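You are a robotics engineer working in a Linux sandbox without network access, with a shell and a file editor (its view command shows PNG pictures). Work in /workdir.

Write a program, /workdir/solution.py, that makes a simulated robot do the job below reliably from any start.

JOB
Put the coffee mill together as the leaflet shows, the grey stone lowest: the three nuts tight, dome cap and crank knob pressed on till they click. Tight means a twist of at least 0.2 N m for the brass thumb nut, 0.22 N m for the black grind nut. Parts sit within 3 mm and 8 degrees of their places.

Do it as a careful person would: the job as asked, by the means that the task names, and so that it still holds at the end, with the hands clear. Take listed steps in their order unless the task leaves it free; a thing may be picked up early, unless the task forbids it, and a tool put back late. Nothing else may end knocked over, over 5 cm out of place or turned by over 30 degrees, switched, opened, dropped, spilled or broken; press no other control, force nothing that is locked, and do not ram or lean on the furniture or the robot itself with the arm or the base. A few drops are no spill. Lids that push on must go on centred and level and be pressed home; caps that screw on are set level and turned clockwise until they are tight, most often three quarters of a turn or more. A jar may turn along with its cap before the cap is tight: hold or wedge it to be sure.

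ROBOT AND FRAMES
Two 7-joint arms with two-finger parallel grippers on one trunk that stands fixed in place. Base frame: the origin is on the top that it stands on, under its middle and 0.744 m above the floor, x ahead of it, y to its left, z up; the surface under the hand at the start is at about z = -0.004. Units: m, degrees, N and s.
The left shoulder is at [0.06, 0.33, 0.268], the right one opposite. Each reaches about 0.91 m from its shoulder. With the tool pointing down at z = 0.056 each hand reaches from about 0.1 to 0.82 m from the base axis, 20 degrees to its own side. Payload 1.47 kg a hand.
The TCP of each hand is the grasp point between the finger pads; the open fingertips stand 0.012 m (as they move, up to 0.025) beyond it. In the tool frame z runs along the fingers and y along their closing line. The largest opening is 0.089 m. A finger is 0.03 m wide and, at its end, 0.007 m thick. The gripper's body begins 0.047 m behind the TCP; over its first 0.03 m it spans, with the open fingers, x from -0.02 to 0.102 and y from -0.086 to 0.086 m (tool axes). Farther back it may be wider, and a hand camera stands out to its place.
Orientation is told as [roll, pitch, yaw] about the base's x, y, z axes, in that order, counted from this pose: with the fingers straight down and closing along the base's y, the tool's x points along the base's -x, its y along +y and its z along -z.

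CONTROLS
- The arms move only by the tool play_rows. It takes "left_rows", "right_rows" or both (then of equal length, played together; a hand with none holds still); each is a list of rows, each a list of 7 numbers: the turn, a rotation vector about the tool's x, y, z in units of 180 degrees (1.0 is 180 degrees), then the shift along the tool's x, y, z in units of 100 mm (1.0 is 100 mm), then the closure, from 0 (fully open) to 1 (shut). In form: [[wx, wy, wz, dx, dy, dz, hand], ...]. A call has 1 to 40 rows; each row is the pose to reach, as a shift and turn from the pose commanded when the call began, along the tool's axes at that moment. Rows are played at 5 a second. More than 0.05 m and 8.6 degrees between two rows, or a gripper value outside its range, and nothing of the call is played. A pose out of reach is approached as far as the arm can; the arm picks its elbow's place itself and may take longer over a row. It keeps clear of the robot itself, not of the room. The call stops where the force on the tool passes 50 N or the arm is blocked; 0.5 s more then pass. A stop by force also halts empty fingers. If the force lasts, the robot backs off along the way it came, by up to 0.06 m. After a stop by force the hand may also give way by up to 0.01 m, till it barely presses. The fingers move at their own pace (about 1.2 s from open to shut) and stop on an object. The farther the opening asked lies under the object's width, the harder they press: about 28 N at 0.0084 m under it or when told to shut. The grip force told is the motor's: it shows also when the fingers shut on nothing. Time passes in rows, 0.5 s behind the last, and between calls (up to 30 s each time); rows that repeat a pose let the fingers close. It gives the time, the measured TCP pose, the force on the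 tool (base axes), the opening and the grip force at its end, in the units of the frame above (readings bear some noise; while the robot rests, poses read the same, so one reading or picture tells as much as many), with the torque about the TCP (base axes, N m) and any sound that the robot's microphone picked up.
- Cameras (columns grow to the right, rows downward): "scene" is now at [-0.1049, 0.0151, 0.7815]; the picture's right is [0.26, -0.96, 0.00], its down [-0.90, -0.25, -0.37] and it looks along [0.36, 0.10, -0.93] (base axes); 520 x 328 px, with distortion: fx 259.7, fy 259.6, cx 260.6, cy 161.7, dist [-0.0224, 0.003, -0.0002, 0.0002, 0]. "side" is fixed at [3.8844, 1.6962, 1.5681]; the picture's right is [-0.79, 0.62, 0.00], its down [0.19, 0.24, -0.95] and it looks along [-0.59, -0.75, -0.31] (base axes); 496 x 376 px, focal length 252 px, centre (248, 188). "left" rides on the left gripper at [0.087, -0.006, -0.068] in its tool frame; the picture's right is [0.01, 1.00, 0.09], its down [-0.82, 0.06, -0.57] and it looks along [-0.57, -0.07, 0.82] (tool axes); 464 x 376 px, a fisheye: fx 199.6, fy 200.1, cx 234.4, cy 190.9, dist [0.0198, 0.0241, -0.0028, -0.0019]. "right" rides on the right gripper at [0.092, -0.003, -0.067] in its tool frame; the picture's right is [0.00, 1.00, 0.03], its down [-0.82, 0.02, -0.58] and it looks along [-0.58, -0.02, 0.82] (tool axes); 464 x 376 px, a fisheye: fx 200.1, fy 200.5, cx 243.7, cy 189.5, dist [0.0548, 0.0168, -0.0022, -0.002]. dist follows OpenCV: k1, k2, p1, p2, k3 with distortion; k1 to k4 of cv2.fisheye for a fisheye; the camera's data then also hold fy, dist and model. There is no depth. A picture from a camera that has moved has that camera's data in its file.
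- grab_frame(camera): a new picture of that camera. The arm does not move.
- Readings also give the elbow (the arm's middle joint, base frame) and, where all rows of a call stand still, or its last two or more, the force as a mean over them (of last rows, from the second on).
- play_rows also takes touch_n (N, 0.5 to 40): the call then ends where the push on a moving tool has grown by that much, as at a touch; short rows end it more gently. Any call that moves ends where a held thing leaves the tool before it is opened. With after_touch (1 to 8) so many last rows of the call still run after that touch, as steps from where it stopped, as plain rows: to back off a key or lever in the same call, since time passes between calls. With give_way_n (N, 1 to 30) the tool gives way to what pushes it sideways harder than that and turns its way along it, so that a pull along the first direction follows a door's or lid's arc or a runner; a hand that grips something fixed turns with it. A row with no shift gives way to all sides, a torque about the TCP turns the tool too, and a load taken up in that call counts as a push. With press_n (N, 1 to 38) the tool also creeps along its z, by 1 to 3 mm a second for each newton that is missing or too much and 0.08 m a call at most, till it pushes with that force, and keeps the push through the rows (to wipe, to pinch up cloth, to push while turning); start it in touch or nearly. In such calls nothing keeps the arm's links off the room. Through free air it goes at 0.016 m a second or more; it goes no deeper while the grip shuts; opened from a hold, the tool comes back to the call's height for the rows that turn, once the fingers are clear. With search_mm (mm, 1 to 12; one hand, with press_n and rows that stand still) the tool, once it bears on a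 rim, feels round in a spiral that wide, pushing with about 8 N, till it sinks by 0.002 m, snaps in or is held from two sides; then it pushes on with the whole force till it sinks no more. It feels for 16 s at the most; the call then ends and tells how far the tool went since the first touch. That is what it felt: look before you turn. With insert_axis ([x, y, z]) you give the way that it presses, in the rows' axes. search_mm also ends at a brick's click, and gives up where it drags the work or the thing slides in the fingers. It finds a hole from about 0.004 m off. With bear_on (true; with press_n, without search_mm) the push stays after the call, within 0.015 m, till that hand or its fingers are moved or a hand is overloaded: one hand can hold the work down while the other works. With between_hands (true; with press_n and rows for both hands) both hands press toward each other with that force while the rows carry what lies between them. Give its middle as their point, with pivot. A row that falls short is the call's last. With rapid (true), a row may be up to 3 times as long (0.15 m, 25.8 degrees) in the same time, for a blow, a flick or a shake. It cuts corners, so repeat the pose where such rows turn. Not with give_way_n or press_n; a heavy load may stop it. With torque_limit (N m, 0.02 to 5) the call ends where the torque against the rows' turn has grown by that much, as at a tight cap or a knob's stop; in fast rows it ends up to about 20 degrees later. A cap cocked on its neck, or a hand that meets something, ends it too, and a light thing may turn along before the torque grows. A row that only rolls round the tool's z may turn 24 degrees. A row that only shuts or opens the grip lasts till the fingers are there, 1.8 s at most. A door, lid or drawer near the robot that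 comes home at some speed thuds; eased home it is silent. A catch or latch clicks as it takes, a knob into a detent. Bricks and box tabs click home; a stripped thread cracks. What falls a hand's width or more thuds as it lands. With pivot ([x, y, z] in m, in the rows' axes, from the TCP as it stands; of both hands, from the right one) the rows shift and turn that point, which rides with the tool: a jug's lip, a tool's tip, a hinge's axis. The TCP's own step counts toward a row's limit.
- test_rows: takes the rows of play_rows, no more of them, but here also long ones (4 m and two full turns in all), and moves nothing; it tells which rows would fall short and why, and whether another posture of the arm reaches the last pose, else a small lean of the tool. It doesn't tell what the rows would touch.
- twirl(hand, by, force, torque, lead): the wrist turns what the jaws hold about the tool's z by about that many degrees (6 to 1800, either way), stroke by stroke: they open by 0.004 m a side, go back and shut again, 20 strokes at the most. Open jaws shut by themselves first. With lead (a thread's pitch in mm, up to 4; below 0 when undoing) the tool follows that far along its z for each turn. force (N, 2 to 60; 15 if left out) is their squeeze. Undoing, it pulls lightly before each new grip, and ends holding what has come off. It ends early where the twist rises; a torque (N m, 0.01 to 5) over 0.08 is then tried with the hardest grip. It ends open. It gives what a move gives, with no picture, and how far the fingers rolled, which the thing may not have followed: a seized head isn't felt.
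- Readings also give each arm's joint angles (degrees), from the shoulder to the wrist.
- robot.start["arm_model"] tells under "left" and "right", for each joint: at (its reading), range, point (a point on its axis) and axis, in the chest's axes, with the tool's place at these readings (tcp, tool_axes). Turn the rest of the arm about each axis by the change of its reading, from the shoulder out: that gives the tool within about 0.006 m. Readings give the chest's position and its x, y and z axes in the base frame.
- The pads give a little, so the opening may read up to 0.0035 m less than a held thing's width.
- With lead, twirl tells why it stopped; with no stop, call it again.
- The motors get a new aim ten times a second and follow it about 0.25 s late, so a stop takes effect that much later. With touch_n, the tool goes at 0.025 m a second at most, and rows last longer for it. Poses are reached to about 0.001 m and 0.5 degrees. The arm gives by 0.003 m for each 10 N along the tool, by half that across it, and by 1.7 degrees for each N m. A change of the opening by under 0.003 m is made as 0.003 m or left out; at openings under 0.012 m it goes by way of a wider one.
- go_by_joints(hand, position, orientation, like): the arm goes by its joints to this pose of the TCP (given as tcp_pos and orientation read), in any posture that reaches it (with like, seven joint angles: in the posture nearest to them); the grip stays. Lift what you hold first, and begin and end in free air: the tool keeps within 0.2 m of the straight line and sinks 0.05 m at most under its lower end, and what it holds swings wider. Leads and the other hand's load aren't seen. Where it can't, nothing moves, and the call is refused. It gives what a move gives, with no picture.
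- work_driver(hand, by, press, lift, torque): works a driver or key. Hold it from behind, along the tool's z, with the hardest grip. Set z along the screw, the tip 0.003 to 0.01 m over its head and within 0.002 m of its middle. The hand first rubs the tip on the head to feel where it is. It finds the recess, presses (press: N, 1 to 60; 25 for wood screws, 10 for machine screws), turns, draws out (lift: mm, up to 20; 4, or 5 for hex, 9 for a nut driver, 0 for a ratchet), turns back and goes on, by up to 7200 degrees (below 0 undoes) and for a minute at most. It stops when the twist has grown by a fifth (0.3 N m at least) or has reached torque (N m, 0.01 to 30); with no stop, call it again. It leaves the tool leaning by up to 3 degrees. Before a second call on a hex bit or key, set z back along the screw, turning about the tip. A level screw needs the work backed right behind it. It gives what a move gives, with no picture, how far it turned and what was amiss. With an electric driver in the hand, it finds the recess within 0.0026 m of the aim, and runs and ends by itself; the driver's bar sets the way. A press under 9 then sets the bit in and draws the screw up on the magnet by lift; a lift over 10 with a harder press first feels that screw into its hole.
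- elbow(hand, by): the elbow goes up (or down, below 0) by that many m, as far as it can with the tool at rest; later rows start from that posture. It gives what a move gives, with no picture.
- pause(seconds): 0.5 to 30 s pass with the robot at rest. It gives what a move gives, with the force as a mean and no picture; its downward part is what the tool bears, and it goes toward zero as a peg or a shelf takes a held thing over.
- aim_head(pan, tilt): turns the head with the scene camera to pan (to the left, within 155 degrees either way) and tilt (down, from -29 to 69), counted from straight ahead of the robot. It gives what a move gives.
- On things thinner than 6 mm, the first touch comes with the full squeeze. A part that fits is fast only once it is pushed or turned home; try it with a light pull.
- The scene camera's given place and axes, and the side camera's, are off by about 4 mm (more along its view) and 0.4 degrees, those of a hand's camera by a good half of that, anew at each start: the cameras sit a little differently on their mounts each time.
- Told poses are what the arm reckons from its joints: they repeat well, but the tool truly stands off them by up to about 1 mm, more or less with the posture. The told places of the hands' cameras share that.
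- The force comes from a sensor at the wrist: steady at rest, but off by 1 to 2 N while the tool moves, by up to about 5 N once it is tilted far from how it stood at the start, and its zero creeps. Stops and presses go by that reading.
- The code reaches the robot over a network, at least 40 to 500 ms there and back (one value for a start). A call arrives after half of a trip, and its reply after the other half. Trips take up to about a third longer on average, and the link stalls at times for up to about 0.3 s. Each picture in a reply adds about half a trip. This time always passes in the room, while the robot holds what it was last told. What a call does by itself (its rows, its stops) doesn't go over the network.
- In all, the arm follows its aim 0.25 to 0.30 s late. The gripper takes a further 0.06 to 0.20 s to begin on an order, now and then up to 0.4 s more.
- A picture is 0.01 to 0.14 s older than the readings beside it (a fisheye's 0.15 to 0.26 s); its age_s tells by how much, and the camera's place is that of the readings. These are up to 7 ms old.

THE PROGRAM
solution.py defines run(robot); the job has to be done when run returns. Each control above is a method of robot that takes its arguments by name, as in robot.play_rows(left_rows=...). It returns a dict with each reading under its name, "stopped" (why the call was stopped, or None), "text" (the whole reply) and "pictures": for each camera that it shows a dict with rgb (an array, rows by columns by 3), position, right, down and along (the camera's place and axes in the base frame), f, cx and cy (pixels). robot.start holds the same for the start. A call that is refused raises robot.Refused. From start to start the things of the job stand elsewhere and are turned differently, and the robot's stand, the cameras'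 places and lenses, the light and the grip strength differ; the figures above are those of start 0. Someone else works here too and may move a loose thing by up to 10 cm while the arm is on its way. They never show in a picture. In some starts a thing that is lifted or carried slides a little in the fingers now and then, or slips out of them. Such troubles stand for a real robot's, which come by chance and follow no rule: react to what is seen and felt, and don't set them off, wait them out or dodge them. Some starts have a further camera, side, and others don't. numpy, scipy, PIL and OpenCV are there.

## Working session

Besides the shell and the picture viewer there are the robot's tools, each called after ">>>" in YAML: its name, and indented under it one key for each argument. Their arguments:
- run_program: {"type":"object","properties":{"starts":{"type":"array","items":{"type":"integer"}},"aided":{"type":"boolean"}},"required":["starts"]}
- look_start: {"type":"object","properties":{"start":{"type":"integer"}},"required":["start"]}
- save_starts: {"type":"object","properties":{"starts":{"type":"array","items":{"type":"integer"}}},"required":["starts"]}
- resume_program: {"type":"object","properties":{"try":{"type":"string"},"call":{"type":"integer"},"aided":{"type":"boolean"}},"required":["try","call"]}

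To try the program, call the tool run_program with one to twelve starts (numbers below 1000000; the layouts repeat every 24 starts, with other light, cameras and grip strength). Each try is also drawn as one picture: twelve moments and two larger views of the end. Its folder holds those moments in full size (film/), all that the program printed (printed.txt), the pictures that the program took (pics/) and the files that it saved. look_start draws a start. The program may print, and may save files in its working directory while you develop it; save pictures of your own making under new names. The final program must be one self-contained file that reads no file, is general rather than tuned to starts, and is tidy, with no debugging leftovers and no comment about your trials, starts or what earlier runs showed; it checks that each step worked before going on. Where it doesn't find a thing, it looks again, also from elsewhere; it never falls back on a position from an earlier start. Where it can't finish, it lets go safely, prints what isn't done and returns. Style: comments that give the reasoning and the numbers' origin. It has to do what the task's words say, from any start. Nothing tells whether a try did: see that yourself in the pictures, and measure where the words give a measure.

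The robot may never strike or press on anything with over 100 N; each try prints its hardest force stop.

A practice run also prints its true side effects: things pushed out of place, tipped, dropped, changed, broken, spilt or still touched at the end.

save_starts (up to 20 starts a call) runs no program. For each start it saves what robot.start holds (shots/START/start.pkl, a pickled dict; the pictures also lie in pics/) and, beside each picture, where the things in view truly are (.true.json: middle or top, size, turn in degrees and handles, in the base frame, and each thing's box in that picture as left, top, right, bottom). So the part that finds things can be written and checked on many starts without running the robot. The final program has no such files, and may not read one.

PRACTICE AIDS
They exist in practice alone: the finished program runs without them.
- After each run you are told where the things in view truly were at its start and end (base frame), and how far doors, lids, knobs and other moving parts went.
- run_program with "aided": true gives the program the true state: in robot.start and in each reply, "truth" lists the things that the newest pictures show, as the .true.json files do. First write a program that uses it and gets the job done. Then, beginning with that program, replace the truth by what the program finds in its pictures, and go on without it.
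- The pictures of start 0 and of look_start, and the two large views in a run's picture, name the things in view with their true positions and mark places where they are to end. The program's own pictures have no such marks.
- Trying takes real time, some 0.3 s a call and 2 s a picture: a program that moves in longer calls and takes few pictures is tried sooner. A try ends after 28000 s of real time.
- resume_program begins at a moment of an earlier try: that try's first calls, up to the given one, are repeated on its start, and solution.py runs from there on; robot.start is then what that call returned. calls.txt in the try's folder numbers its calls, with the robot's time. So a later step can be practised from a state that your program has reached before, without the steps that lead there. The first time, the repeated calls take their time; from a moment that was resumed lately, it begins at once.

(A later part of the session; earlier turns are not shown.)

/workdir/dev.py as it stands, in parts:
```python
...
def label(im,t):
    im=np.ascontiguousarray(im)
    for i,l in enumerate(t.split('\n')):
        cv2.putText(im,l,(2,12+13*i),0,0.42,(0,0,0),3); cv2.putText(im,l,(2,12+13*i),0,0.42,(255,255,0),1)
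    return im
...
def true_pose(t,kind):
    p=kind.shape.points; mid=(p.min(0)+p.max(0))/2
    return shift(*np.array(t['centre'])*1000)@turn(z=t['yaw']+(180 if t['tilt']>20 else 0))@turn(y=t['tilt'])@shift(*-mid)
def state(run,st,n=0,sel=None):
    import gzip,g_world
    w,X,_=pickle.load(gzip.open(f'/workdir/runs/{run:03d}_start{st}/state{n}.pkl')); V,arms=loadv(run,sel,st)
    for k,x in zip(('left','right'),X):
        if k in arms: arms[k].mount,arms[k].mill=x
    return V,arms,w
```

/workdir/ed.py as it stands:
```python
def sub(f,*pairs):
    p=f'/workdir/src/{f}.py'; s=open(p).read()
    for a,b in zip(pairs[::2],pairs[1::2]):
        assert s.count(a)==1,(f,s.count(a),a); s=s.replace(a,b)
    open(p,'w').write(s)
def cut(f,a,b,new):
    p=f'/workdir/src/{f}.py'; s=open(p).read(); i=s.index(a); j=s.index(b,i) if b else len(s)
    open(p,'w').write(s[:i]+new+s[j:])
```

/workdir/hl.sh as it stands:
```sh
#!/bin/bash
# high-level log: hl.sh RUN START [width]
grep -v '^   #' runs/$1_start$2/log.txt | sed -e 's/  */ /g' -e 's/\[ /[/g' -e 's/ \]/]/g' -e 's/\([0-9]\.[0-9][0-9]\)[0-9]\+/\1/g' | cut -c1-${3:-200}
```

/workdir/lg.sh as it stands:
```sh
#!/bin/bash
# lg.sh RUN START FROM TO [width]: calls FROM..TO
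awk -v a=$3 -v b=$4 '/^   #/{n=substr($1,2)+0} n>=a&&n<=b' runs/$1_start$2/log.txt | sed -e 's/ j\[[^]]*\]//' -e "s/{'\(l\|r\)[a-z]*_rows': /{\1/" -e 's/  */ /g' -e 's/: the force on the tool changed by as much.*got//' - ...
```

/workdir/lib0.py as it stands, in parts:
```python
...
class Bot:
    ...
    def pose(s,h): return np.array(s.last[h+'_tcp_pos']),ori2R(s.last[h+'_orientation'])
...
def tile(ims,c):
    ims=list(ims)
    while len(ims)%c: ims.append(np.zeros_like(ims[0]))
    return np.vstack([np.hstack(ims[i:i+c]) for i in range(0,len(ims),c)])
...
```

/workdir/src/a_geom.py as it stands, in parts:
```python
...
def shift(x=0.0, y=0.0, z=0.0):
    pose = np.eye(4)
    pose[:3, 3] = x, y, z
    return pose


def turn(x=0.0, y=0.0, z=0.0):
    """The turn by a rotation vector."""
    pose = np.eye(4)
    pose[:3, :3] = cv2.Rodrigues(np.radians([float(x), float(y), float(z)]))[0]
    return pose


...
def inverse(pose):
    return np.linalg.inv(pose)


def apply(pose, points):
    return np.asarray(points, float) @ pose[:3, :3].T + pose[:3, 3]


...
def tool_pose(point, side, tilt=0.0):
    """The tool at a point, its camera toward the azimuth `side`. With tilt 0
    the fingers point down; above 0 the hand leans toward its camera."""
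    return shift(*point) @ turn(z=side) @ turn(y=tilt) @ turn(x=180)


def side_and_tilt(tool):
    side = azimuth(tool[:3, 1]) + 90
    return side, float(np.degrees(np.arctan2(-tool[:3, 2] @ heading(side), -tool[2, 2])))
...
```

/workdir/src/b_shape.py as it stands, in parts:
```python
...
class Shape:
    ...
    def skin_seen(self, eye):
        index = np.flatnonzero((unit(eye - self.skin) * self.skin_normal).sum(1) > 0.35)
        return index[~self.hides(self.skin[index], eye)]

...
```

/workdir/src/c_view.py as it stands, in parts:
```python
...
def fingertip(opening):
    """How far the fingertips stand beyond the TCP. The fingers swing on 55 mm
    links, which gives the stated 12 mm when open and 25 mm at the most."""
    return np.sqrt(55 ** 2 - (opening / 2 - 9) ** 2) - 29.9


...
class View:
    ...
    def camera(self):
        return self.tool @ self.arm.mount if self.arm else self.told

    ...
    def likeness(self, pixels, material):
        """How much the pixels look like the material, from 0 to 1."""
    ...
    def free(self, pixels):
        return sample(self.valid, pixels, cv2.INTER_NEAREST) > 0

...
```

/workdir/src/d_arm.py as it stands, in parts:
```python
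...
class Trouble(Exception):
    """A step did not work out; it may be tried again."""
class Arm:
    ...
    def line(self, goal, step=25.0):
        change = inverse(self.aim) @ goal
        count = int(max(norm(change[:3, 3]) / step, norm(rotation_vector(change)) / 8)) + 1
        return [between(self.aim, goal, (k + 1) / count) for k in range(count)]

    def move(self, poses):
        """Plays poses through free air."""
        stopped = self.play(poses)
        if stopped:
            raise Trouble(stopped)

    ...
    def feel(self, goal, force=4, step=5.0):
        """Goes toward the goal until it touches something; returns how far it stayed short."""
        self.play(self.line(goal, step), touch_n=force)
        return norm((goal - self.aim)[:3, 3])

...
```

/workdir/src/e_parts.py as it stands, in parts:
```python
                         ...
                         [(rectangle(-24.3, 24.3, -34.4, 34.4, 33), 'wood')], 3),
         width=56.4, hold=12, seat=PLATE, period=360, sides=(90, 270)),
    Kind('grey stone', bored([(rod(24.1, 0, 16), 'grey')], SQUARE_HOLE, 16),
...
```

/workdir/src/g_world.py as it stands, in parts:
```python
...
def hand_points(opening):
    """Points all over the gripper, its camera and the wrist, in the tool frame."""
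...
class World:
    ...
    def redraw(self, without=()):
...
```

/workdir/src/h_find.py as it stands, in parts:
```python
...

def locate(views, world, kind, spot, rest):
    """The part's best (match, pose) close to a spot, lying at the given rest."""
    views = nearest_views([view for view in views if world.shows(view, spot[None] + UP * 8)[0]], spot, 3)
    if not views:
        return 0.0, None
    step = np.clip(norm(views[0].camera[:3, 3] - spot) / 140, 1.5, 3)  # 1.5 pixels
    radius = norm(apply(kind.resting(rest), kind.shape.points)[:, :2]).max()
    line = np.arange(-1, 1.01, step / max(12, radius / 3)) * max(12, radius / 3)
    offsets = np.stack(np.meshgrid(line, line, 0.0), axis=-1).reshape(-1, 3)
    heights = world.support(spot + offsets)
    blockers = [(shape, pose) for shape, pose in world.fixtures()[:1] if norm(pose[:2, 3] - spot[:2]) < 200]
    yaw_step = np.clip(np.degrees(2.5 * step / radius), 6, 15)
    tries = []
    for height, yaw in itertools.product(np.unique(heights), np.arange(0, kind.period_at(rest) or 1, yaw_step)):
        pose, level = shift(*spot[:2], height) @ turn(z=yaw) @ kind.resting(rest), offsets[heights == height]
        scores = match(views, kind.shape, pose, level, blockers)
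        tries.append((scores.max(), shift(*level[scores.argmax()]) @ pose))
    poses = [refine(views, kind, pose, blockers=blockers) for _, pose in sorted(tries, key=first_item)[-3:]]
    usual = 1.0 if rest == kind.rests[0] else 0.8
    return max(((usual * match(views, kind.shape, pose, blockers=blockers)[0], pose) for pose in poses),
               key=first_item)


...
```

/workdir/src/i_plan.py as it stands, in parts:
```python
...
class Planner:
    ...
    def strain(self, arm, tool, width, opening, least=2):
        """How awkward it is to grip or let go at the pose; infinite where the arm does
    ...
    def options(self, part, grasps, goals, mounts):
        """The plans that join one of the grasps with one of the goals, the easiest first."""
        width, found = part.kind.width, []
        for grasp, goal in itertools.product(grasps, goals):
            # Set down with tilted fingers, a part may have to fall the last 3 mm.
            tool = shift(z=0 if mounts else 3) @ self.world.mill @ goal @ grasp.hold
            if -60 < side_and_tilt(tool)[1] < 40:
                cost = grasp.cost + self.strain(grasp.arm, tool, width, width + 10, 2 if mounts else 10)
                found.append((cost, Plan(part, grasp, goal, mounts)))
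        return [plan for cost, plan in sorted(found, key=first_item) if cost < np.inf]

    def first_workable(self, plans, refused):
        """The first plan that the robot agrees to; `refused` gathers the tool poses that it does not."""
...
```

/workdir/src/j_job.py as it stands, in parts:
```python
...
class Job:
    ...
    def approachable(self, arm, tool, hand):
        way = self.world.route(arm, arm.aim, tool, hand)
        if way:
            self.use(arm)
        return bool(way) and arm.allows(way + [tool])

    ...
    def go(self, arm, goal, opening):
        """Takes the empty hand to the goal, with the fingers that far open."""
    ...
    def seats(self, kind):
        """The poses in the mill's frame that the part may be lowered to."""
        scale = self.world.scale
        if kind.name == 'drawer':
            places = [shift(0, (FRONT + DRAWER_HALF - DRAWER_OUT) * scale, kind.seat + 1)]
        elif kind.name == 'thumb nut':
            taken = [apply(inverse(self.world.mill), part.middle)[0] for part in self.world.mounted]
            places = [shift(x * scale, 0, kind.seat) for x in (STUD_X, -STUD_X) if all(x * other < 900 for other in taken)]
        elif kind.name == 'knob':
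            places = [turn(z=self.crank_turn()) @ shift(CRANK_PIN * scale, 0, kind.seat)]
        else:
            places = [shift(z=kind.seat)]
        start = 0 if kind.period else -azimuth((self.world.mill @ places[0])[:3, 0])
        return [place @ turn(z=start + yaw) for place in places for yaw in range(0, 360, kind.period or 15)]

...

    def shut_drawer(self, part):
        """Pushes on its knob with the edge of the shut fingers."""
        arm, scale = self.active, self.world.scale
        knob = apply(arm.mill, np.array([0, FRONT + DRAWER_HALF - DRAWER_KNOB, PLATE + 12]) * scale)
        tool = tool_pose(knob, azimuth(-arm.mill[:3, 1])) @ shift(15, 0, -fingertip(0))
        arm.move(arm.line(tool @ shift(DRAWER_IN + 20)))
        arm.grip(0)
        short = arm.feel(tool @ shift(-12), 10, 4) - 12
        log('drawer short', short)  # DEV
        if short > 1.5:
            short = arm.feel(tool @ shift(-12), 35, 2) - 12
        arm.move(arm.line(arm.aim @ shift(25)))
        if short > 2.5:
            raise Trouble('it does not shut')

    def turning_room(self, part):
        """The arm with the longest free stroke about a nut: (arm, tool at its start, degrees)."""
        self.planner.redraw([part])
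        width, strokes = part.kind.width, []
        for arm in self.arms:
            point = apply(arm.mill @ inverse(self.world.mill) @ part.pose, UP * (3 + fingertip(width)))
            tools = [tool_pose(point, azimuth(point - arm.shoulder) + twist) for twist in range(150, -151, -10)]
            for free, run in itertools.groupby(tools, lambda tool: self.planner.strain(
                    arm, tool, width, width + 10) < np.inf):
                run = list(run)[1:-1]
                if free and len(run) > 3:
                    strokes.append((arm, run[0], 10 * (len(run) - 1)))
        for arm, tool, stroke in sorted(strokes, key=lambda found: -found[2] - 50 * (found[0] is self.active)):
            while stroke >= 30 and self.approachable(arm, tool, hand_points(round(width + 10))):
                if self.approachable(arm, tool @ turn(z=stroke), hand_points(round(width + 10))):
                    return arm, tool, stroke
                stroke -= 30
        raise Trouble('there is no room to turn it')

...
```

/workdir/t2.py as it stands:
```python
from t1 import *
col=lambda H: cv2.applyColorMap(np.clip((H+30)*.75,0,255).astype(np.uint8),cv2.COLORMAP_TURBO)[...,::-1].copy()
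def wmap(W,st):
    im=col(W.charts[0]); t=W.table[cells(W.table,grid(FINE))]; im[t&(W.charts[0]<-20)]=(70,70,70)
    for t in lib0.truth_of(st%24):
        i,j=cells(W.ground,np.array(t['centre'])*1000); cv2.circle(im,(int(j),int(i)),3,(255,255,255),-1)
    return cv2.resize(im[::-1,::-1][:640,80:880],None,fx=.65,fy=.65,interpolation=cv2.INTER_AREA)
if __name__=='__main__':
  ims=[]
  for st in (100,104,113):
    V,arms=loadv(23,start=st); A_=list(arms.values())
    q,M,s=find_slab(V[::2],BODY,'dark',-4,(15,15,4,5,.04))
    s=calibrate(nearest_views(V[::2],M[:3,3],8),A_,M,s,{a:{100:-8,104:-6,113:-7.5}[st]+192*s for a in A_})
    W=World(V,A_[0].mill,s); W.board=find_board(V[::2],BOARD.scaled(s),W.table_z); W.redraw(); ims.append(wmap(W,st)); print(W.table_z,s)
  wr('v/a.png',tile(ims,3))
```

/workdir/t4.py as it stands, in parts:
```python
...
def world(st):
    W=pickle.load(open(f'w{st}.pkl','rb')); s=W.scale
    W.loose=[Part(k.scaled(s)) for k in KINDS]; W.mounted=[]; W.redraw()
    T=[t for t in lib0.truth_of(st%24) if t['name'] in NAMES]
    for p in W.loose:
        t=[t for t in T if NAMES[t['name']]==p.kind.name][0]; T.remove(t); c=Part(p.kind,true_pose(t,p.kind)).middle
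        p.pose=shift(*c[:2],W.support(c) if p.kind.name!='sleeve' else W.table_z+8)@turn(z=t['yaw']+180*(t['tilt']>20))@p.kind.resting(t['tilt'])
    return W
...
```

>>> run_program:
  starts: [109,104,103,115]
  aided: true

```text
start 109: the program ran to its end; ended at 1445 s after 874 calls; force stops 0; side effects: none; picture: runs/027_start109/film.png
truly, at the start (base frame, m): grounds drawer middle [0.449, 0.181, 0.012], turned 174.0 degrees; grey bed stone middle [0.362, 0.251, 0.004], turned 77.0 degrees; white runner stone middle [0.251, 0.25, 0.004], turned -66.0 degrees; square drive sleeve middle [0.242, -0.075, 0.042], turned 142.0 degrees; stone casing middle [0.406, 0.327, 0.014], turned -112.0 degrees; copper hopper middle [0.548, 0.433, 0.014], turned -83.0 degrees; feed worm middle [0.379, 0.443, 0.02], turned 173.0 degrees; mill crank middle [0.291, 0.379, 0.006], turned -77.0 degrees; thrust washer middle [0.224, -0.138, 0.013], turned -83.0 degrees; red spacer middle [0.219, 0.16, 0.002], turned -18.0 degrees; brass thumb nut middle [0.38, -0.213, 0.003], turned 147.0 degrees; brass thumb nut middle [0.448, -0.195, 0.003], turned 64.0 degrees; black grind nut middle [0.398, -0.304, 0.002], turned -38.0 degrees; dome cap middle [0.609, -0.18, 0.004], turned -12.0 degrees; crank knob middle [0.46, -0.083, 0.009], turned -127.0 degrees; parts board middle [0.219, -0.184, 0.009], turned -96.0 degrees
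truly, at the end (base frame, m): grounds drawer middle [0.326, 0.087, 0.02], turned -93.0 degrees; stone casing middle [0.349, 0.085, 0.073], turned 8.0 degrees; copper hopper middle [0.348, 0.085, 0.109], turned 87.0 degrees; feed worm middle [0.348, 0.085, 0.111], turned -5.0 degrees; mill crank middle [0.346, 0.061, 0.145], turned -96.0 degrees; brass thumb nut middle [0.345, 0.017, 0.102], turned -92.0 degrees; brass thumb nut middle [0.351, 0.153, 0.102], turned 121.0 degrees; black grind nut middle [0.348, 0.085, 0.17], turned -78.0 degrees; dome cap middle [0.348, 0.085, 0.186], turned 140.0 degrees; crank knob middle [0.34, 0.01, 0.159], turned 166.0 degrees

start 104: the program ran to its end; ended at 702 s after 491 calls; force stops 0; side effects: none; picture: runs/027_start104/film.png
truly, at the start (base frame, m): grounds drawer middle [0.304, -0.179, 0.011], turned -142.0 degrees; grey bed stone middle [0.175, -0.21, 0.002], turned 42.0 degrees; white runner stone middle [0.079, -0.236, 0.002], turned -150.0 degrees; square drive sleeve middle [0.551, -0.061, 0.043], turned 44.0 degrees; stone casing middle [0.115, 0.027, 0.013], turned -84.0 degrees; copper hopper middle [0.192, 0.169, 0.013], turned 59.0 degrees; feed worm middle [0.201, 0.006, 0.019], turned 14.0 degrees; mill crank middle [0.625, 0.077, 0.005], turned -12.0 degrees; thrust washer middle [0.615, -0.075, 0.012], turned -19.0 degrees; red spacer middle [0.569, 0.008, 0.0], turned 6.0 degrees; brass thumb nut middle [0.519, -0.014, 0.002], turned 122.0 degrees; brass thumb nut middle [0.628, 0.188, 0.002], turned 168.0 degrees; black grind nut middle [0.42, 0.176, 0.001], turned -174.0 degrees; dome cap middle [0.585, 0.14, 0.002], turned 45.0 degrees; crank knob middle [0.873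, -0.011, 0.007], turned 15.0 degrees; leaflet middle [0.466, 0.322, 0.127], turned 3.0 degrees
truly, at the end (base frame, m): grounds drawer middle [0.321, 0.12, 0.011], turned 0.0 degrees; grey bed stone middle [0.175, -0.21, 0.002], turned 42.0 degrees; white runner stone middle [0.079, -0.236, 0.002], turned -150.0 degrees; square drive sleeve middle [0.551, -0.061, 0.043], turned 44.0 degrees; stone casing middle [0.115, 0.027, 0.013], turned -84.0 degrees; copper hopper middle [0.192, 0.169, 0.013], turned 59.0 degrees; feed worm middle [0.201, 0.006, 0.019], turned 14.0 degrees; mill crank middle [0.625, 0.077, 0.005], turned -12.0 degrees; thrust washer middle [0.615, -0.075, 0.012], turned -19.0 degrees; red spacer middle [0.569, 0.008, 0.0], turned 6.0 degrees; brass thumb nut middle [0.519, -0.014, 0.002], turned 122.0 degrees; brass thumb nut middle [0.628, 0.188, 0.002], turned 168.0 degrees; black grind nut middle [0.42, 0.176, 0.001], turned -174.0 degrees; crank knob middle [0.873, -0.011, 0.007], turned 15.0 degrees
Stopped at the drawer: it does not go into its slot. Not done: drawer, grey stone, sleeve, white stone, casing, hopper, thumb nut, thumb nut, worm, crank, washer, spacer, grind nut, cap, knob.

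start 103: the program ran to its end; ended at 769 s after 495 calls; force stops 0; side effects: none; picture: runs/027_start103/film.png
truly, at the start (base frame, m): grounds drawer middle [0.422, 0.173, 0.006], turned -100.0 degrees; grey bed stone middle [0.369, 0.4, -0.002], turned -157.0 degrees; white runner stone middle [0.174, 0.628, -0.002], turned -10.0 degrees; square drive sleeve middle [0.169, -0.021, 0.034], turned 140.0 degrees; stone casing middle [0.08, 0.443, 0.008], turned -40.0 degrees; copper hopper middle [0.401, 0.521, 0.008], turned 173.0 degrees; feed worm middle [0.146, 0.544, 0.013], turned 129.0 degrees; mill crank middle [0.493, -0.174, 0.001], turned 9.0 degrees; thrust washer middle [0.166, -0.08, 0.007], turned -111.0 degrees; red spacer middle [0.141, 0.111, -0.003], turned 172.0 degrees; brass thumb nut middle [0.097, 0.107, -0.002], turned 119.0 degrees; brass thumb nut middle [0.132, 0.055, -0.002], turned 98.0 degrees; black grind nut middle [0.296, -0.014, -0.003], turned 67.0 degrees; dome cap middle [0.374, 0.093, -0.002], turned 100.0 degrees; crank knob middle [0.286, -0.166, 0.003], turned -111.0 degrees; leaflet middle [0.592, 0.087, 0.124], turned -90.0 degrees
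truly, at the end (base frame, m): grounds drawer middle [0.394, 0.164, 0.006], turned 152.0 degrees; grey bed stone middle [0.369, 0.4, -0.002], turned -157.0 degrees; white runner stone middle [0.174, 0.628, -0.002], turned -10.0 degrees; square drive sleeve middle [0.169, -0.021, 0.034], turned 140.0 degrees; stone casing middle [0.08, 0.443, 0.008], turned -40.0 degrees; copper hopper middle [0.401, 0.521, 0.008], turned 173.0 degrees; feed worm middle [0.146, 0.544, 0.013], turned 129.0 degrees; mill crank middle [0.493, -0.174, 0.001], turned 9.0 degrees; thrust washer middle [0.166, -0.08, 0.007], turned -111.0 degrees; red spacer middle [0.406, 0.002, -0.003], turned -158.0 degrees; brass thumb nut middle [0.386, -0.09, -0.002], turned -166.0 degrees; brass thumb nut middle [0.132, 0.055, -0.002], turned 98.0 degrees; black grind nut middle [0.296, -0.014, -0.003], turned 67.0 degrees; dome cap middle [0.374, 0.093, -0.002], turned 100.0 degrees; crank knob middle [0.286, -0.166, 0.003], turned -111.0 degrees
Stopped at the drawer: the arm fell short. Not done: drawer, grey stone, sleeve, white stone, casing, hopper, thumb nut, thumb nut, worm, crank, washer, spacer, grind nut, cap, knob.

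start 115: the program ran to its end; ended at 853 s after 475 calls; force stops 0; side effects: none; picture: runs/027_start115/film.png
truly, at the start (base frame, m): grounds drawer middle [0.151, 0.089, 0.012], turned 2.0 degrees; grey bed stone middle [0.135, 0.525, 0.004], turned 101.0 degrees; white runner stone middle [0.16, 0.313, 0.004], turned -100.0 degrees; square drive sleeve middle [0.294, 0.002, 0.043], turned 178.0 degrees; stone casing middle [0.403, 0.524, 0.014], turned -8.0 degrees; copper hopper middle [0.438, 0.222, 0.014], turned -81.0 degrees; feed worm middle [0.402, 0.392, 0.02], turned 31.0 degrees; mill crank middle [0.188, -0.094, 0.006], turned 110.0 degrees; thrust washer middle [0.294, -0.067, 0.013], turned 123.0 degrees; red spacer middle [0.295, -0.163, 0.01], turned 66.0 degrees; brass thumb nut middle [0.504, -0.313, 0.003], turned -37.0 degrees; brass thumb nut middle [0.5, -0.212, 0.003], turned 47.0 degrees; black grind nut middle [0.469, 0.043, 0.002], turned 67.0 degrees; dome cap middle [0.21, -0.291, 0.004], turned 63.0 degrees; crank knob middle [0.517, -0.051, 0.008], turned -145.0 degrees; parts board middle [0.288, -0.116, 0.009], turned -90.0 degrees
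truly, at the end (base frame, m): grounds drawer middle [0.4, -0.083, 0.012], turned -93.0 degrees; grey bed stone middle [0.135, 0.525, 0.004], turned 101.0 degrees; white runner stone middle [0.16, 0.313, 0.004], turned -100.0 degrees; square drive sleeve middle [0.294, 0.002, 0.043], turned 178.0 degrees; stone casing middle [0.403, 0.524, 0.014], turned -8.0 degrees; copper hopper middle [0.438, 0.222, 0.014], turned -81.0 degrees; feed worm middle [0.402, 0.392, 0.02], turned 31.0 degrees; mill crank middle [0.188, -0.094, 0.006], turned 110.0 degrees; thrust washer middle [0.294, -0.067, 0.013], turned 123.0 degrees; red spacer middle [0.295, -0.163, 0.01], turned 66.0 degrees; brass thumb nut middle [0.504, -0.313, 0.003], turned -37.0 degrees; brass thumb nut middle [0.5, -0.212, 0.003], turned 47.0 degrees; black grind nut middle [0.469, 0.043, 0.002], turned 67.0 degrees; dome cap middle [0.21, -0.291, 0.004], turned 63.0 degrees; crank knob middle [0.517, -0.051, 0.008], turned -145.0 degrees
Stopped at the drawer: it lies otherwise. Not done: drawer, grey stone, sleeve, white stone, casing, hopper, thumb nut, thumb nut, worm, crank, washer, spacer, grind nut, cap, knob.
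```

```bash
cd /workdir; tail -22 /tmp/mem.log | tr '\n' ';'; echo; ./hl.sh 027 109 420 | sed -n '/mounted 8/,$p' | grep -v '^PLAN\|^gripped\|^seated\|^close\|^STATE'
```

```text
19:02 734 0.10;19:03 1144 0.53;19:04 1245 1.80;19:05 1297 1.61;19:06 1261 0.81;19:07 1260 0.62;19:08 1265 0.36;19:09 1266 0.20;19:10 1262 0.20;19:11 1038 0.10;19:12 833 0.33;19:13 570 0.20;19:14 562 0.07;19:15 541 0.02;19:16 548 0.13;19:17 550 0.10;19:18 551 0.10;19:19 544 0.11;19:20 545 0.04;19:21 545 0.04;19:22 546 0.01;19:23 339 0.00;
final worm 0.45 [379. 443. 20.] err[-0.34 -0.18 -0.22] yaw -0 lean 0/0
inhand worm 0.51 [0.24 0.44 -0.14 0.69] 0.54 [-0.11 0.8 -0.05 0.79] 0.54
arrived worm w-0.3 err[-0.73 0.09 0.25] yaw 1 lean 0/0 | was err[-0.92 0.09 -0.18] yaw 0 lean 0/0
gap worm 3 [0.5 -0.23 -0.4]
final crank 0.72 [286. 402. 6.] err[0.19 0.51 0.31] yaw -0 lean 0/0
inhand crank 0.54 [0.24 0.26 1.04 0.13] 0.55 [-0.65 1.27 -0.07 0.31] 0.53
arrived crank w-0.7 err[0.42 0.42 -0.37] yaw -0 lean 1/0 | was err[-0.02 0.47 -0.22] yaw -0 lean 0/0
final crank 0.54 [377. 317. 6.] err[-0.25 -0.16 0.31] yaw 0 lean 0/0
inhand crank 0.48 [-0.04 0.58 -0.9 -0.32] 0.51 [-0.24 0.81 -1.12 -0.37] 0.52
arrived crank w-0.7 err[-1.14 0.19 1.08] yaw 0 lean 1/0 | was err[-1.15 0.06 0.14] yaw 1 lean 0/0
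gap crank 3 [0.41 0.09 -0.61]
final washer 0.60 [224. -138. 13.] err[0.03 -0.08 0.3] yaw 83 lean 0/0
inhand washer 0.85 [0. 0. 0. 0.] 0.85 [0.11 0.07 -1.06 0.] 0.84
arrived washer w-0.2 err[0.06 -0.12 -0.3] yaw 83 lean 0/0 | was err[0.06 -0.12 -0.3] yaw 83 lean 0/0
gap washer 3 [-2.18 0.18 -0.14]
final spacer 0.21 [219. 160. 2.] err[0.24 0.23 -0.18] yaw 18 lean 0/0
inhand spacer 0.0 [0. 0. 0. 0.] 0.0 [-0.25 -3.01 0.45 0.] 0.16
arrived spacer w-1.3 err[0.12 -0.45 -1.23] yaw 22 lean 0/0 | was err[0.36 -0.45 1.78] yaw 22 lean 0/0
gap spacer 3 [0.4 0.42 1.02]
final grind nut 0.44 [398. -304. 2.] err[0.01 -0.46 0.32] yaw 38 lean 0/0
inhand grind nut 0.42 [0. 0. 0. 0.] 0.42 [-0.05 0.18 0.02 -0.] 0.43
arrived grind nut w-0.5 err[-0.47 0.56 0.18] yaw 39 lean 0/0 | was err[-0.47 0.56 0.18] yaw 39 lean 0/0
gap grind nut 3 [-0.47 -0.54 -0.16]
twists [0.13 0.13 0.16 0.17 0.18 0.18 0.2 0.21 0.24 0.24 0.29 0.22 0.35]
final cap 0.36 [610. -180. 4.] err[1.1 0.29 -0.18] yaw 12 lean 0/0
inhand cap 0.32 [0. 0. 0. 0.] 0.32 [1.86 -2.34 -0.31 0.] 0.36
arrived cap w-0.3 err[-0.13 0.46 0.58] yaw 12 lean 0/0 | was err[-0.13 0.46 0.58] yaw 12 lean 0/0
gap cap 3 [-0.53 -0.94 -0.63]
press 12 2.31 2.21 None
press 18 2.31 1.71 snap
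crank crank -3.90 [348. 85. 146.] err[-0.8 0.77 0.95] yaw -1 lean 0/0
final knob 0.43 [459. -85. 8.] err[-1.21 -1.94 -0.75] yaw 180 lean 78/78
inhand knob 0.54 [0. 0. 0. 0.] 0.54 [-0.37 0.77 2.06 -0.] 0.51
arrived knob w-0.4 err[-0.91 -0.22 0.44] yaw 179 lean 0/0 | was err[-0.91 -0.22 0.44] yaw 179 lean 0/0
final knob 0.33 [415. -154. 15.] err[0.63 0.42 -0.21] yaw 179 lean 0/0
inhand knob 0.46 [0. 0. 0. 0.] 0.46 [0.4 -0.56 0.08 -0.] 0.46
arrived knob w-0.4 err[0.15 0.01 -0.39] yaw 179 lean 0/0 | was err[0.15 0.01 -0.39] yaw 179 lean 0/0
gap knob 3 [0.27 0.64 -0.13]
press 12 1.37 0.37 snap
END scale 0.99 drawer [-1, -22, 8] -0; white stone [0, 0, 75] -2; casing [0, 1, 60] 11; hopper [0, 0, 95] -0; worm [0, 0, 91] -2; crank [24, -1, 140] -3; thumb nut [68, 0, 98] 1; thumb nut [-68, 0, 98] 34; grind nut [0, 0, 168] 15; cap [0, 0, 183] -37; knob [76, -4, 145] -11
```

```bash
cd /workdir && grep -n -m1 -A12 "arrived drawer" runs/027_start104/log.txt | head -1; n=$(grep -m1 "put drawer" runs/027_start104/log.txt | awk '{print substr($1,2)}'); ./lg.sh 027 104 $n $((n+14)); for s in 103 115; do ./hl.sh 027 $s 220 | sed -n '/mounted 0/,$p' | grep  'PLAN\|TROUBLE\|test\|close drawer' | head -14; done
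```

```text
188:arrived drawer w-0.4 err[-0.8   0.49  0.92] yaw 0 lean 0/0 | was err[-0.85  0.45  0.18] yaw 0 lean 0/0
 #235 view 52 right put drawer
inhand drawer 0.46 [0.05 0.78 0.14 0.18] 0.59 [0.06 0.8 0.16 0.18] 0.59
arrived drawer w-0.4 err[-0.8 0.49 0.92] yaw 0 lean 0/0 | was err[-0.85 0.45 0.18] yaw 0 lean 0/0
 #236 t332.4 {r1} p[398.8 -130.6 52.1] o[0. -0.2 -86.3] w58.1 g26.9 F[0.2 -0.2 -0.3] T[0.02 0. -0.01] 
 #237 t334.8 {r8, touch_n: 3} p[399.1 -130.4 36.] o[0. -0.2 -86.3] w58.1 g26.7 F[-0.5 -0.4 0.8] T[0.08 -0.02 0.02] stopped in row 8
 #238 t335.9 {r2} p[399. -131. 36.6] o[0. -0.2 -86.3] w58.1 g27.4 F[0. -0.3 -0.4] T[0.05 -0.02 -0.01] 
 #239 t336.7 {r1} p[398.6 -130.8 36.5] o[0. -0.2 -86.3] w58.1 g27.5 F[0. -0.1 -0.4] T[0.02 -0.02 -0.01] 
 #240 t339.2 {r19, touch_n: 6} p[396.9 -111.5 36.5] o[-0.1 0.3 -86.4] w58.1 g27.2 F[0.2 -0.8 -0.9] T[0.01 0.01 -0.01] stopped in row 10
 #241 t340.3 {r2} p[400.4 -130.3 37.6] o[-0.1 -0.2 -86.4] w58.1 g27.0 F[0.2 0.2 -0.4] T[-0.03 0.02 -0.02] 
 #242 t342.1 {r19, touch_n: 6} p[399. -121.2 36.4] o[-0.2 -0.3 -86.5] w58.1 g27.2 F[0. -0.9 -0.8] T[-0.05 -0.04 -0.04] stopped in row 6
 #243 t343.2 {r2} p[397.4 -131.4 36.7] o[-0.2 -0.2 -86.4] w58.1 g26.8 F[0.2 -0.1 -0.6] T[0.01 0.02 0.] 
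 #244 t345.7 {r19, touch_n: 6} p[395.8 -111.9 36.7] o[-0.1 0.2 -86.6] w58.1 g26.9 F[0.6 0.2 -0.7] T[0.01 -0.05 -0.05] stopped in row 10
 #245 t346.7 {r2} p[401.9 -130.4 37.4] o[-0.2 -0.3 -86.1] w58.1 g26.8 F[0. -0.1 -0.7] T[0.01 -0.01 0.] 
 #246 t348.6 {r19, touch_n: 6} p[401. -121.2 36.8] o[-0.1 -0.3 -86.2] w58.1 g26.5 F[0.6 -0.9 -0.4] T[-0.04 0. -0.05] stopped in row 6
 #247 t349.6 {r2} p[395.5 -130.5 37.4] o[-0.2 -0.3 -86.1] w58.1 g27.4 F[0.3 0.2 -0.2] T[-0.03 0.03 -0.01] 
 #248 t351.4 {r19, touch_n: 6} p[396.1 -121.7 37.] o[-0.2 -0.3 -86.1] w58.1 g26.5 F[0.2 -0.6 0.] T[-0.04 0.02 0.02] stopped in row 6
 #249 t352.2 {r1} p[398.7 -130.6 37.4] o[-0.2 -0.3 -86.1] w58.1 g27.0 F[0.1 0.2 -0.5] T[-0.03 0.01 0.] 
TROUBLE put drawer Trouble(it does not go into its slot)
PLAN thumb nut right [229.75 137.18] 1.8 [84.37 438.57 23.36 -99.37 15.] [36.72 410.76 23.36 23.28 15.]
PLAN spacer right [136.59 150.82] 2.5 [80.29 446. 21.86 -65.29 -15.] [43.8 473.03 21.86 1.2 -15.]
PLAN drawer right mount 1.5 [55.74 613.16 25.01 114.39 0.] [79.62 494.69 33.42 96.44 0.]
close drawer 0.61 [431. 172. 7.] err[18.03 -2.57 0.8] yaw 180 lean 0/0
TROUBLE pick drawer Moved('it lies otherwise')
PLAN drawer right mount 1.4 [51.43 636.17 25.01 118.25 0.] [79.62 494.69 33.42 -83.56 -0.]
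close drawer 0.55 [431. 172. 7.] err[18.39 -2.73 0.8] yaw 180 lean 0/0
TROUBLE put drawer Trouble('the arm fell short')
close drawer 0.64 [401. 178. 7.] err[-0.63 0.47 0.8] yaw 0 lean 0/0
PLAN drawer right mount 1.1 [56.36 638.1 25.01 4.87 0.] [79.62 494.69 33.42 96.44 -0.]
close drawer 0.59 [401. 179. 7.] err[-0. 1. 0.8] yaw -0 lean 0/0
TROUBLE put drawer Trouble('the arm fell short')
PLAN drawer right mount 0.9 [58.23 614.53 25.01 76.77 0.] [79.62 494.69 33.42 96.44 -0.]
close drawer 0.57 [402. 175. 7.] err[12.66 -12.26 0.8] yaw -180 lean 0/0
PLAN drawer left mount 0.7 [-70.97 276.3 29.45 -17.03 -0.] [-52.36 256.93 38.55 -125.19 -0.]
close drawer 0.53 [149. 98. 12.] err[-1.94 19.6 0.49] yaw 180 lean 0/0
TROUBLE pick drawer Moved('it lies otherwise')
PLAN drawer right mount 1.1 [79.04 465.49 29.45 12.76 -0.] [71.03 482.76 38.55 111.42 0.]
close drawer 0.71 [150. 99. 12.] err[-0.19 -0.12 0.49] yaw 0 lean 0/0
TROUBLE pick drawer Moved('it lies otherwise')
PLAN drawer right mount 0.0 [77.13 410.79 29.45 14.96 -0.] [71.03 482.76 38.55 -68.58 -0.]
close drawer 0.56 [150. 99. 12.] err[-0.44 -0.32 0.49] yaw -0 lean 0/0
TROUBLE put drawer Trouble('it does not go into its slot')
PLAN drawer right mount 0.1 [31.5 396.92 29.45 -46.5 -0.] [71.03 482.76 38.55 -68.58 -0.]
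close drawer 0.64 [427. -130. 12.] err[-0.25 0.61 0.49] yaw -0 lean 0/0
TROUBLE put drawer Trouble('it does not go into its slot')
PLAN drawer right mount 0.1 [31.5 396.92 29.45 -46.5 -0.] [71.03 482.76 38.55 -68.58 -0.]
close drawer 0.66 [426. -130. 12.] err[-0.04 0.67 0.49] yaw -0 lean 0/0
```

```bash
cd /workdir && n=$(grep -B1 -m1 "fell short')" runs/027_start103/log.txt | head -1| awk '{print substr($1,2)}'); ./lg.sh 027 103 $((n-5)) $((n)) 330; grep "^   #$n " runs/027_start103/log.txt | sed 's/.* j\[/j[/'; ./hl.sh 027 103 | grep -c test; cat > wm.py <<'E'
from t2 import *
import sys
ims=[]
for a in sys.argv[1:]:
    run,st,n=map(int,a.split(':')); V,arms,w=state(run,st,n,[]); w.redraw(); ims.append(label(wmap(w,st),a))
wr('v/a.png',tile(ims,min(3,len(ims))))
E
python wm.py 27:103:0 27:115:0 27:104:0
```

```text
 #287 t447.1 {r22} p[148.8 156.6 193.4] o[0. 0. 176.3] w52.1 g27.2 F[0.3 0.6 -0.3] T[-0.1 0.04 0.01] 
 #288 t449.1 {r6} p[149. 156.8 59.7] o[0.1 0.5 176.3] w52.1 g27.5 F[-0.4 0. 3.3] T[-0.13 -0.21 -0.04] 
 #289 t450.0 GBJ p[149.1 156.9 59.3] o[0.2 0.5 176.2] w52.1 g27.3 F[-0.5 0. 3.2] T[-0.17 -0.26 -0.05] 
 #291 view 59 right put drawer
inhand drawer 0.09 [-0.5 1.41 0.12 -0.05] 0.12 [-0.33 1.48 9.25 -0.16] 0.47
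arrived drawer w-0.1 err[-19.44 0.44 3.8] yaw -180 lean 10/10 | was err[-19.09 0.47 5.04] yaw -180 lean 0/10
 #292 t452.8 {r2} p[145.8 158.7 54.3] o[-0.5 -6.3 176.7] w52.1 g27.5 F[-11. 0.1 9.7] T[-0.28 -1.73 -0.13] 
TROUBLE put drawer Trouble(the arm fell short)
j[48, 24, 31, 122, -9, 39, 87] 
1
```

View /workdir/v/a.png

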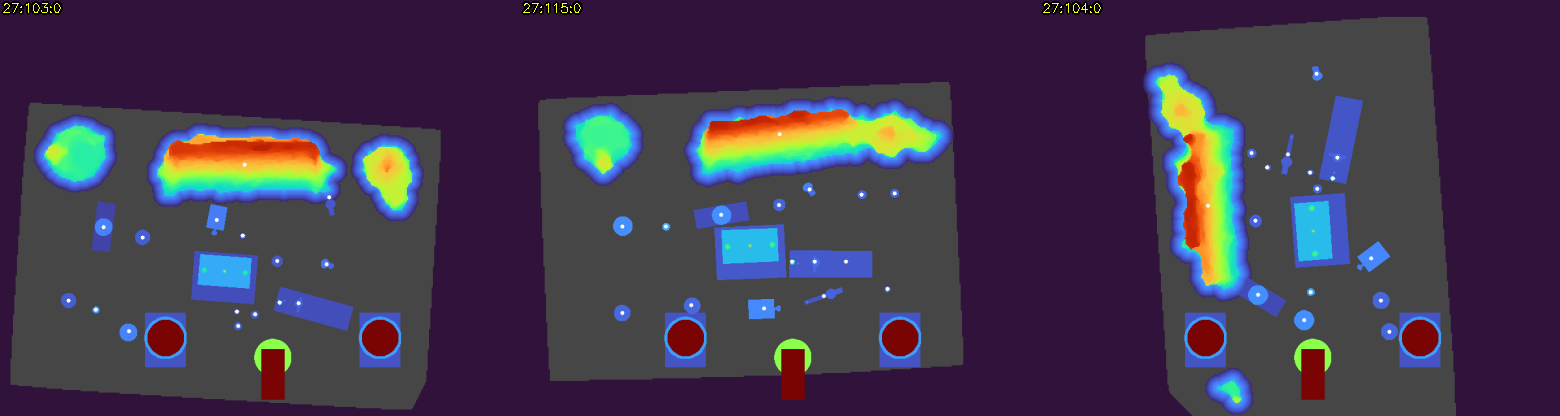

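```bash
cd /workdir && python - <<'E'
from ed import *
sub('e_parts',"seat=PLATE, period=360, sides=(90, 270)),","seat=PLATE, period=360, sides=(90, 270), tilts=(0, -25)),")
sub('i_plan',"""            if -60 < side_and_tilt(tool)[1] < 40:
                cost = grasp.cost + self.strain(grasp.arm, tool, width, width + 10, 2 if mounts else 10)
""","""            if -60 < side_and_tilt(tool)[1] < 40:
                cost = grasp.cost + self.strain(grasp.arm, tool, width, width + 10, 2 if mounts else 10)
                if mounts and part.kind.name == 'drawer':
                    slide = self.world.mill[:3, 1] * (DRAWER_OUT - DRAWER_IN) * self.world.scale
                    cost += self.strain(grasp.arm, shift(*slide) @ tool, width, width + 10)
""")
sub('h_find',"def locate(views",'''def knob_outward(views, shape, pose):
    """Only the brass knob tells the drawer's ends apart. Where the knob would be hidden, nothing speaks against it."""
    def evidence(pose):
        total = 0.0
        for view in views:
            index = shape.skin_seen(apply(inverse(pose), view.camera[:3, 3]))
            pixels = view.pixels(apply(pose, shape.skin[index[shape.material[index] == 'brass']]))
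            total += (view.likeness(pixels, 'brass') - 0.5 * view.likeness(pixels, 'table') - 0.1) @ view.free(pixels)
        return total

    return max(pose, pose @ turn(z=180), key=evidence)


def locate(views''',"""    usual = 1.0 if""","""    if kind.name == 'drawer':
        poses = [knob_outward(views, kind.shape, pose) for pose in poses]
    usual = 1.0 if""")
cut('j_job',"    def shut_drawer","    def turning_room",'''    def shut_drawer(self, part):
        """Pushes on its knob with the shut fingers: with their edge, or else with their back."""
        self.planner.redraw([part])
        scale, run_up = self.world.scale, DRAWER_IN + 15
        knob = np.array([0, FRONT + DRAWER_HALF - DRAWER_KNOB, PLATE + 15]) * scale
        arms = sorted(self.arms, key=lambda arm: arm is not self.active)
        for arm, (side, thickness) in itertools.product(arms, ((-90, 15), (0, 5.5), (180, 5.5))):
            start, shut, beyond = (arm.mill @ tool_pose(knob - [0, thickness + back, 0], side)
                                   for back in (run_up, 0, -12))
            if (sum(self.planner.strain(arm, tool, 0, 0) for tool in (start, shut)) < np.inf
                    and self.approachable(arm, start, hand_points(0))):
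                break
        else:
            raise Trouble('no hand can push it shut')
        self.go(arm, shift(z=30) @ start, 0)
        arm.feel(start)
        short = arm.feel(beyond, 10, 4) - 12
        log('drawer short', short, side)  # DEV
        if short > 1.5:
            short = arm.feel(beyond, 35, 2) - 12
        arm.move(arm.line(start))
        if short > 2.5:
            raise Trouble('it does not shut')

''')
E
cat > t5.py <<'E'
from t2 import *
for st in (103,115,104,109):
    V,arms,w=state(27,st); w.redraw(); kind=w.loose[0].kind; o=[]
    for v in V:
        if v.d['tag']=='pick drawer':
            t=[t for t in v.d['truth'] if t['name']=='grounds drawer'][0]; P=true_pose(t,kind)
            o.append(int(knob_outward([v],kind.shape,P) is P))
    print(st,o)
E
python t5.py; timeout 200 python t4.py 104 | cut -c1-100
```

```text
103 [1, 1, 1, 1, 1, 1, 1, 1, 1, 1, 1, 1, 1]
115 [1, 1, 1, 1, 1, 1, 1, 1, 1, 1, 1, 1]
104 [1, 1, 1, 1, 1, 1, 1, 1, 1, 1, 1, 1]
109 [1, 1]
drawer r c2, grey s l c1, sleeve r c0, white  r c3, casing r c1, hopper l c2, thumb >T r c3 t15, thu
```

```bash
cd /workdir && python - <<'E'
from ed import *
sub('j_job',"PLATE + 15]) * scale\n","PLATE + 15]) * scale + UP * fingertip(0)\n")
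E
cat > rs.sh <<'E'
#!/bin/bash
# summary of a run: troubles, refused tests, twists, end
for d in runs/$1_start*; do s=${d##*start}; echo "== $s $(grep STATE $d/log.txt | tail -1 | cut -d' ' -f3-) tests $(grep -c '^   test' $d/log.txt) searches $(grep -c search_mm $d/log.txt) plans $(grep -c ^PLAN $d/log.txt)"
./hl.sh $1 $s 500 | grep '^TROUBLE\|^END\|^crank\|REFUSED' | sed -e "s/; the commanded pose.*//" -e 's/TROUBLE /T /' -e 's/^\(crank crank [-0-9.]*\).*/\1/' | uniq -c | sed 's/^ *1 //;s/^ *//' ; done
E
chmod +x rs.sh
```

```text
(no output)
```

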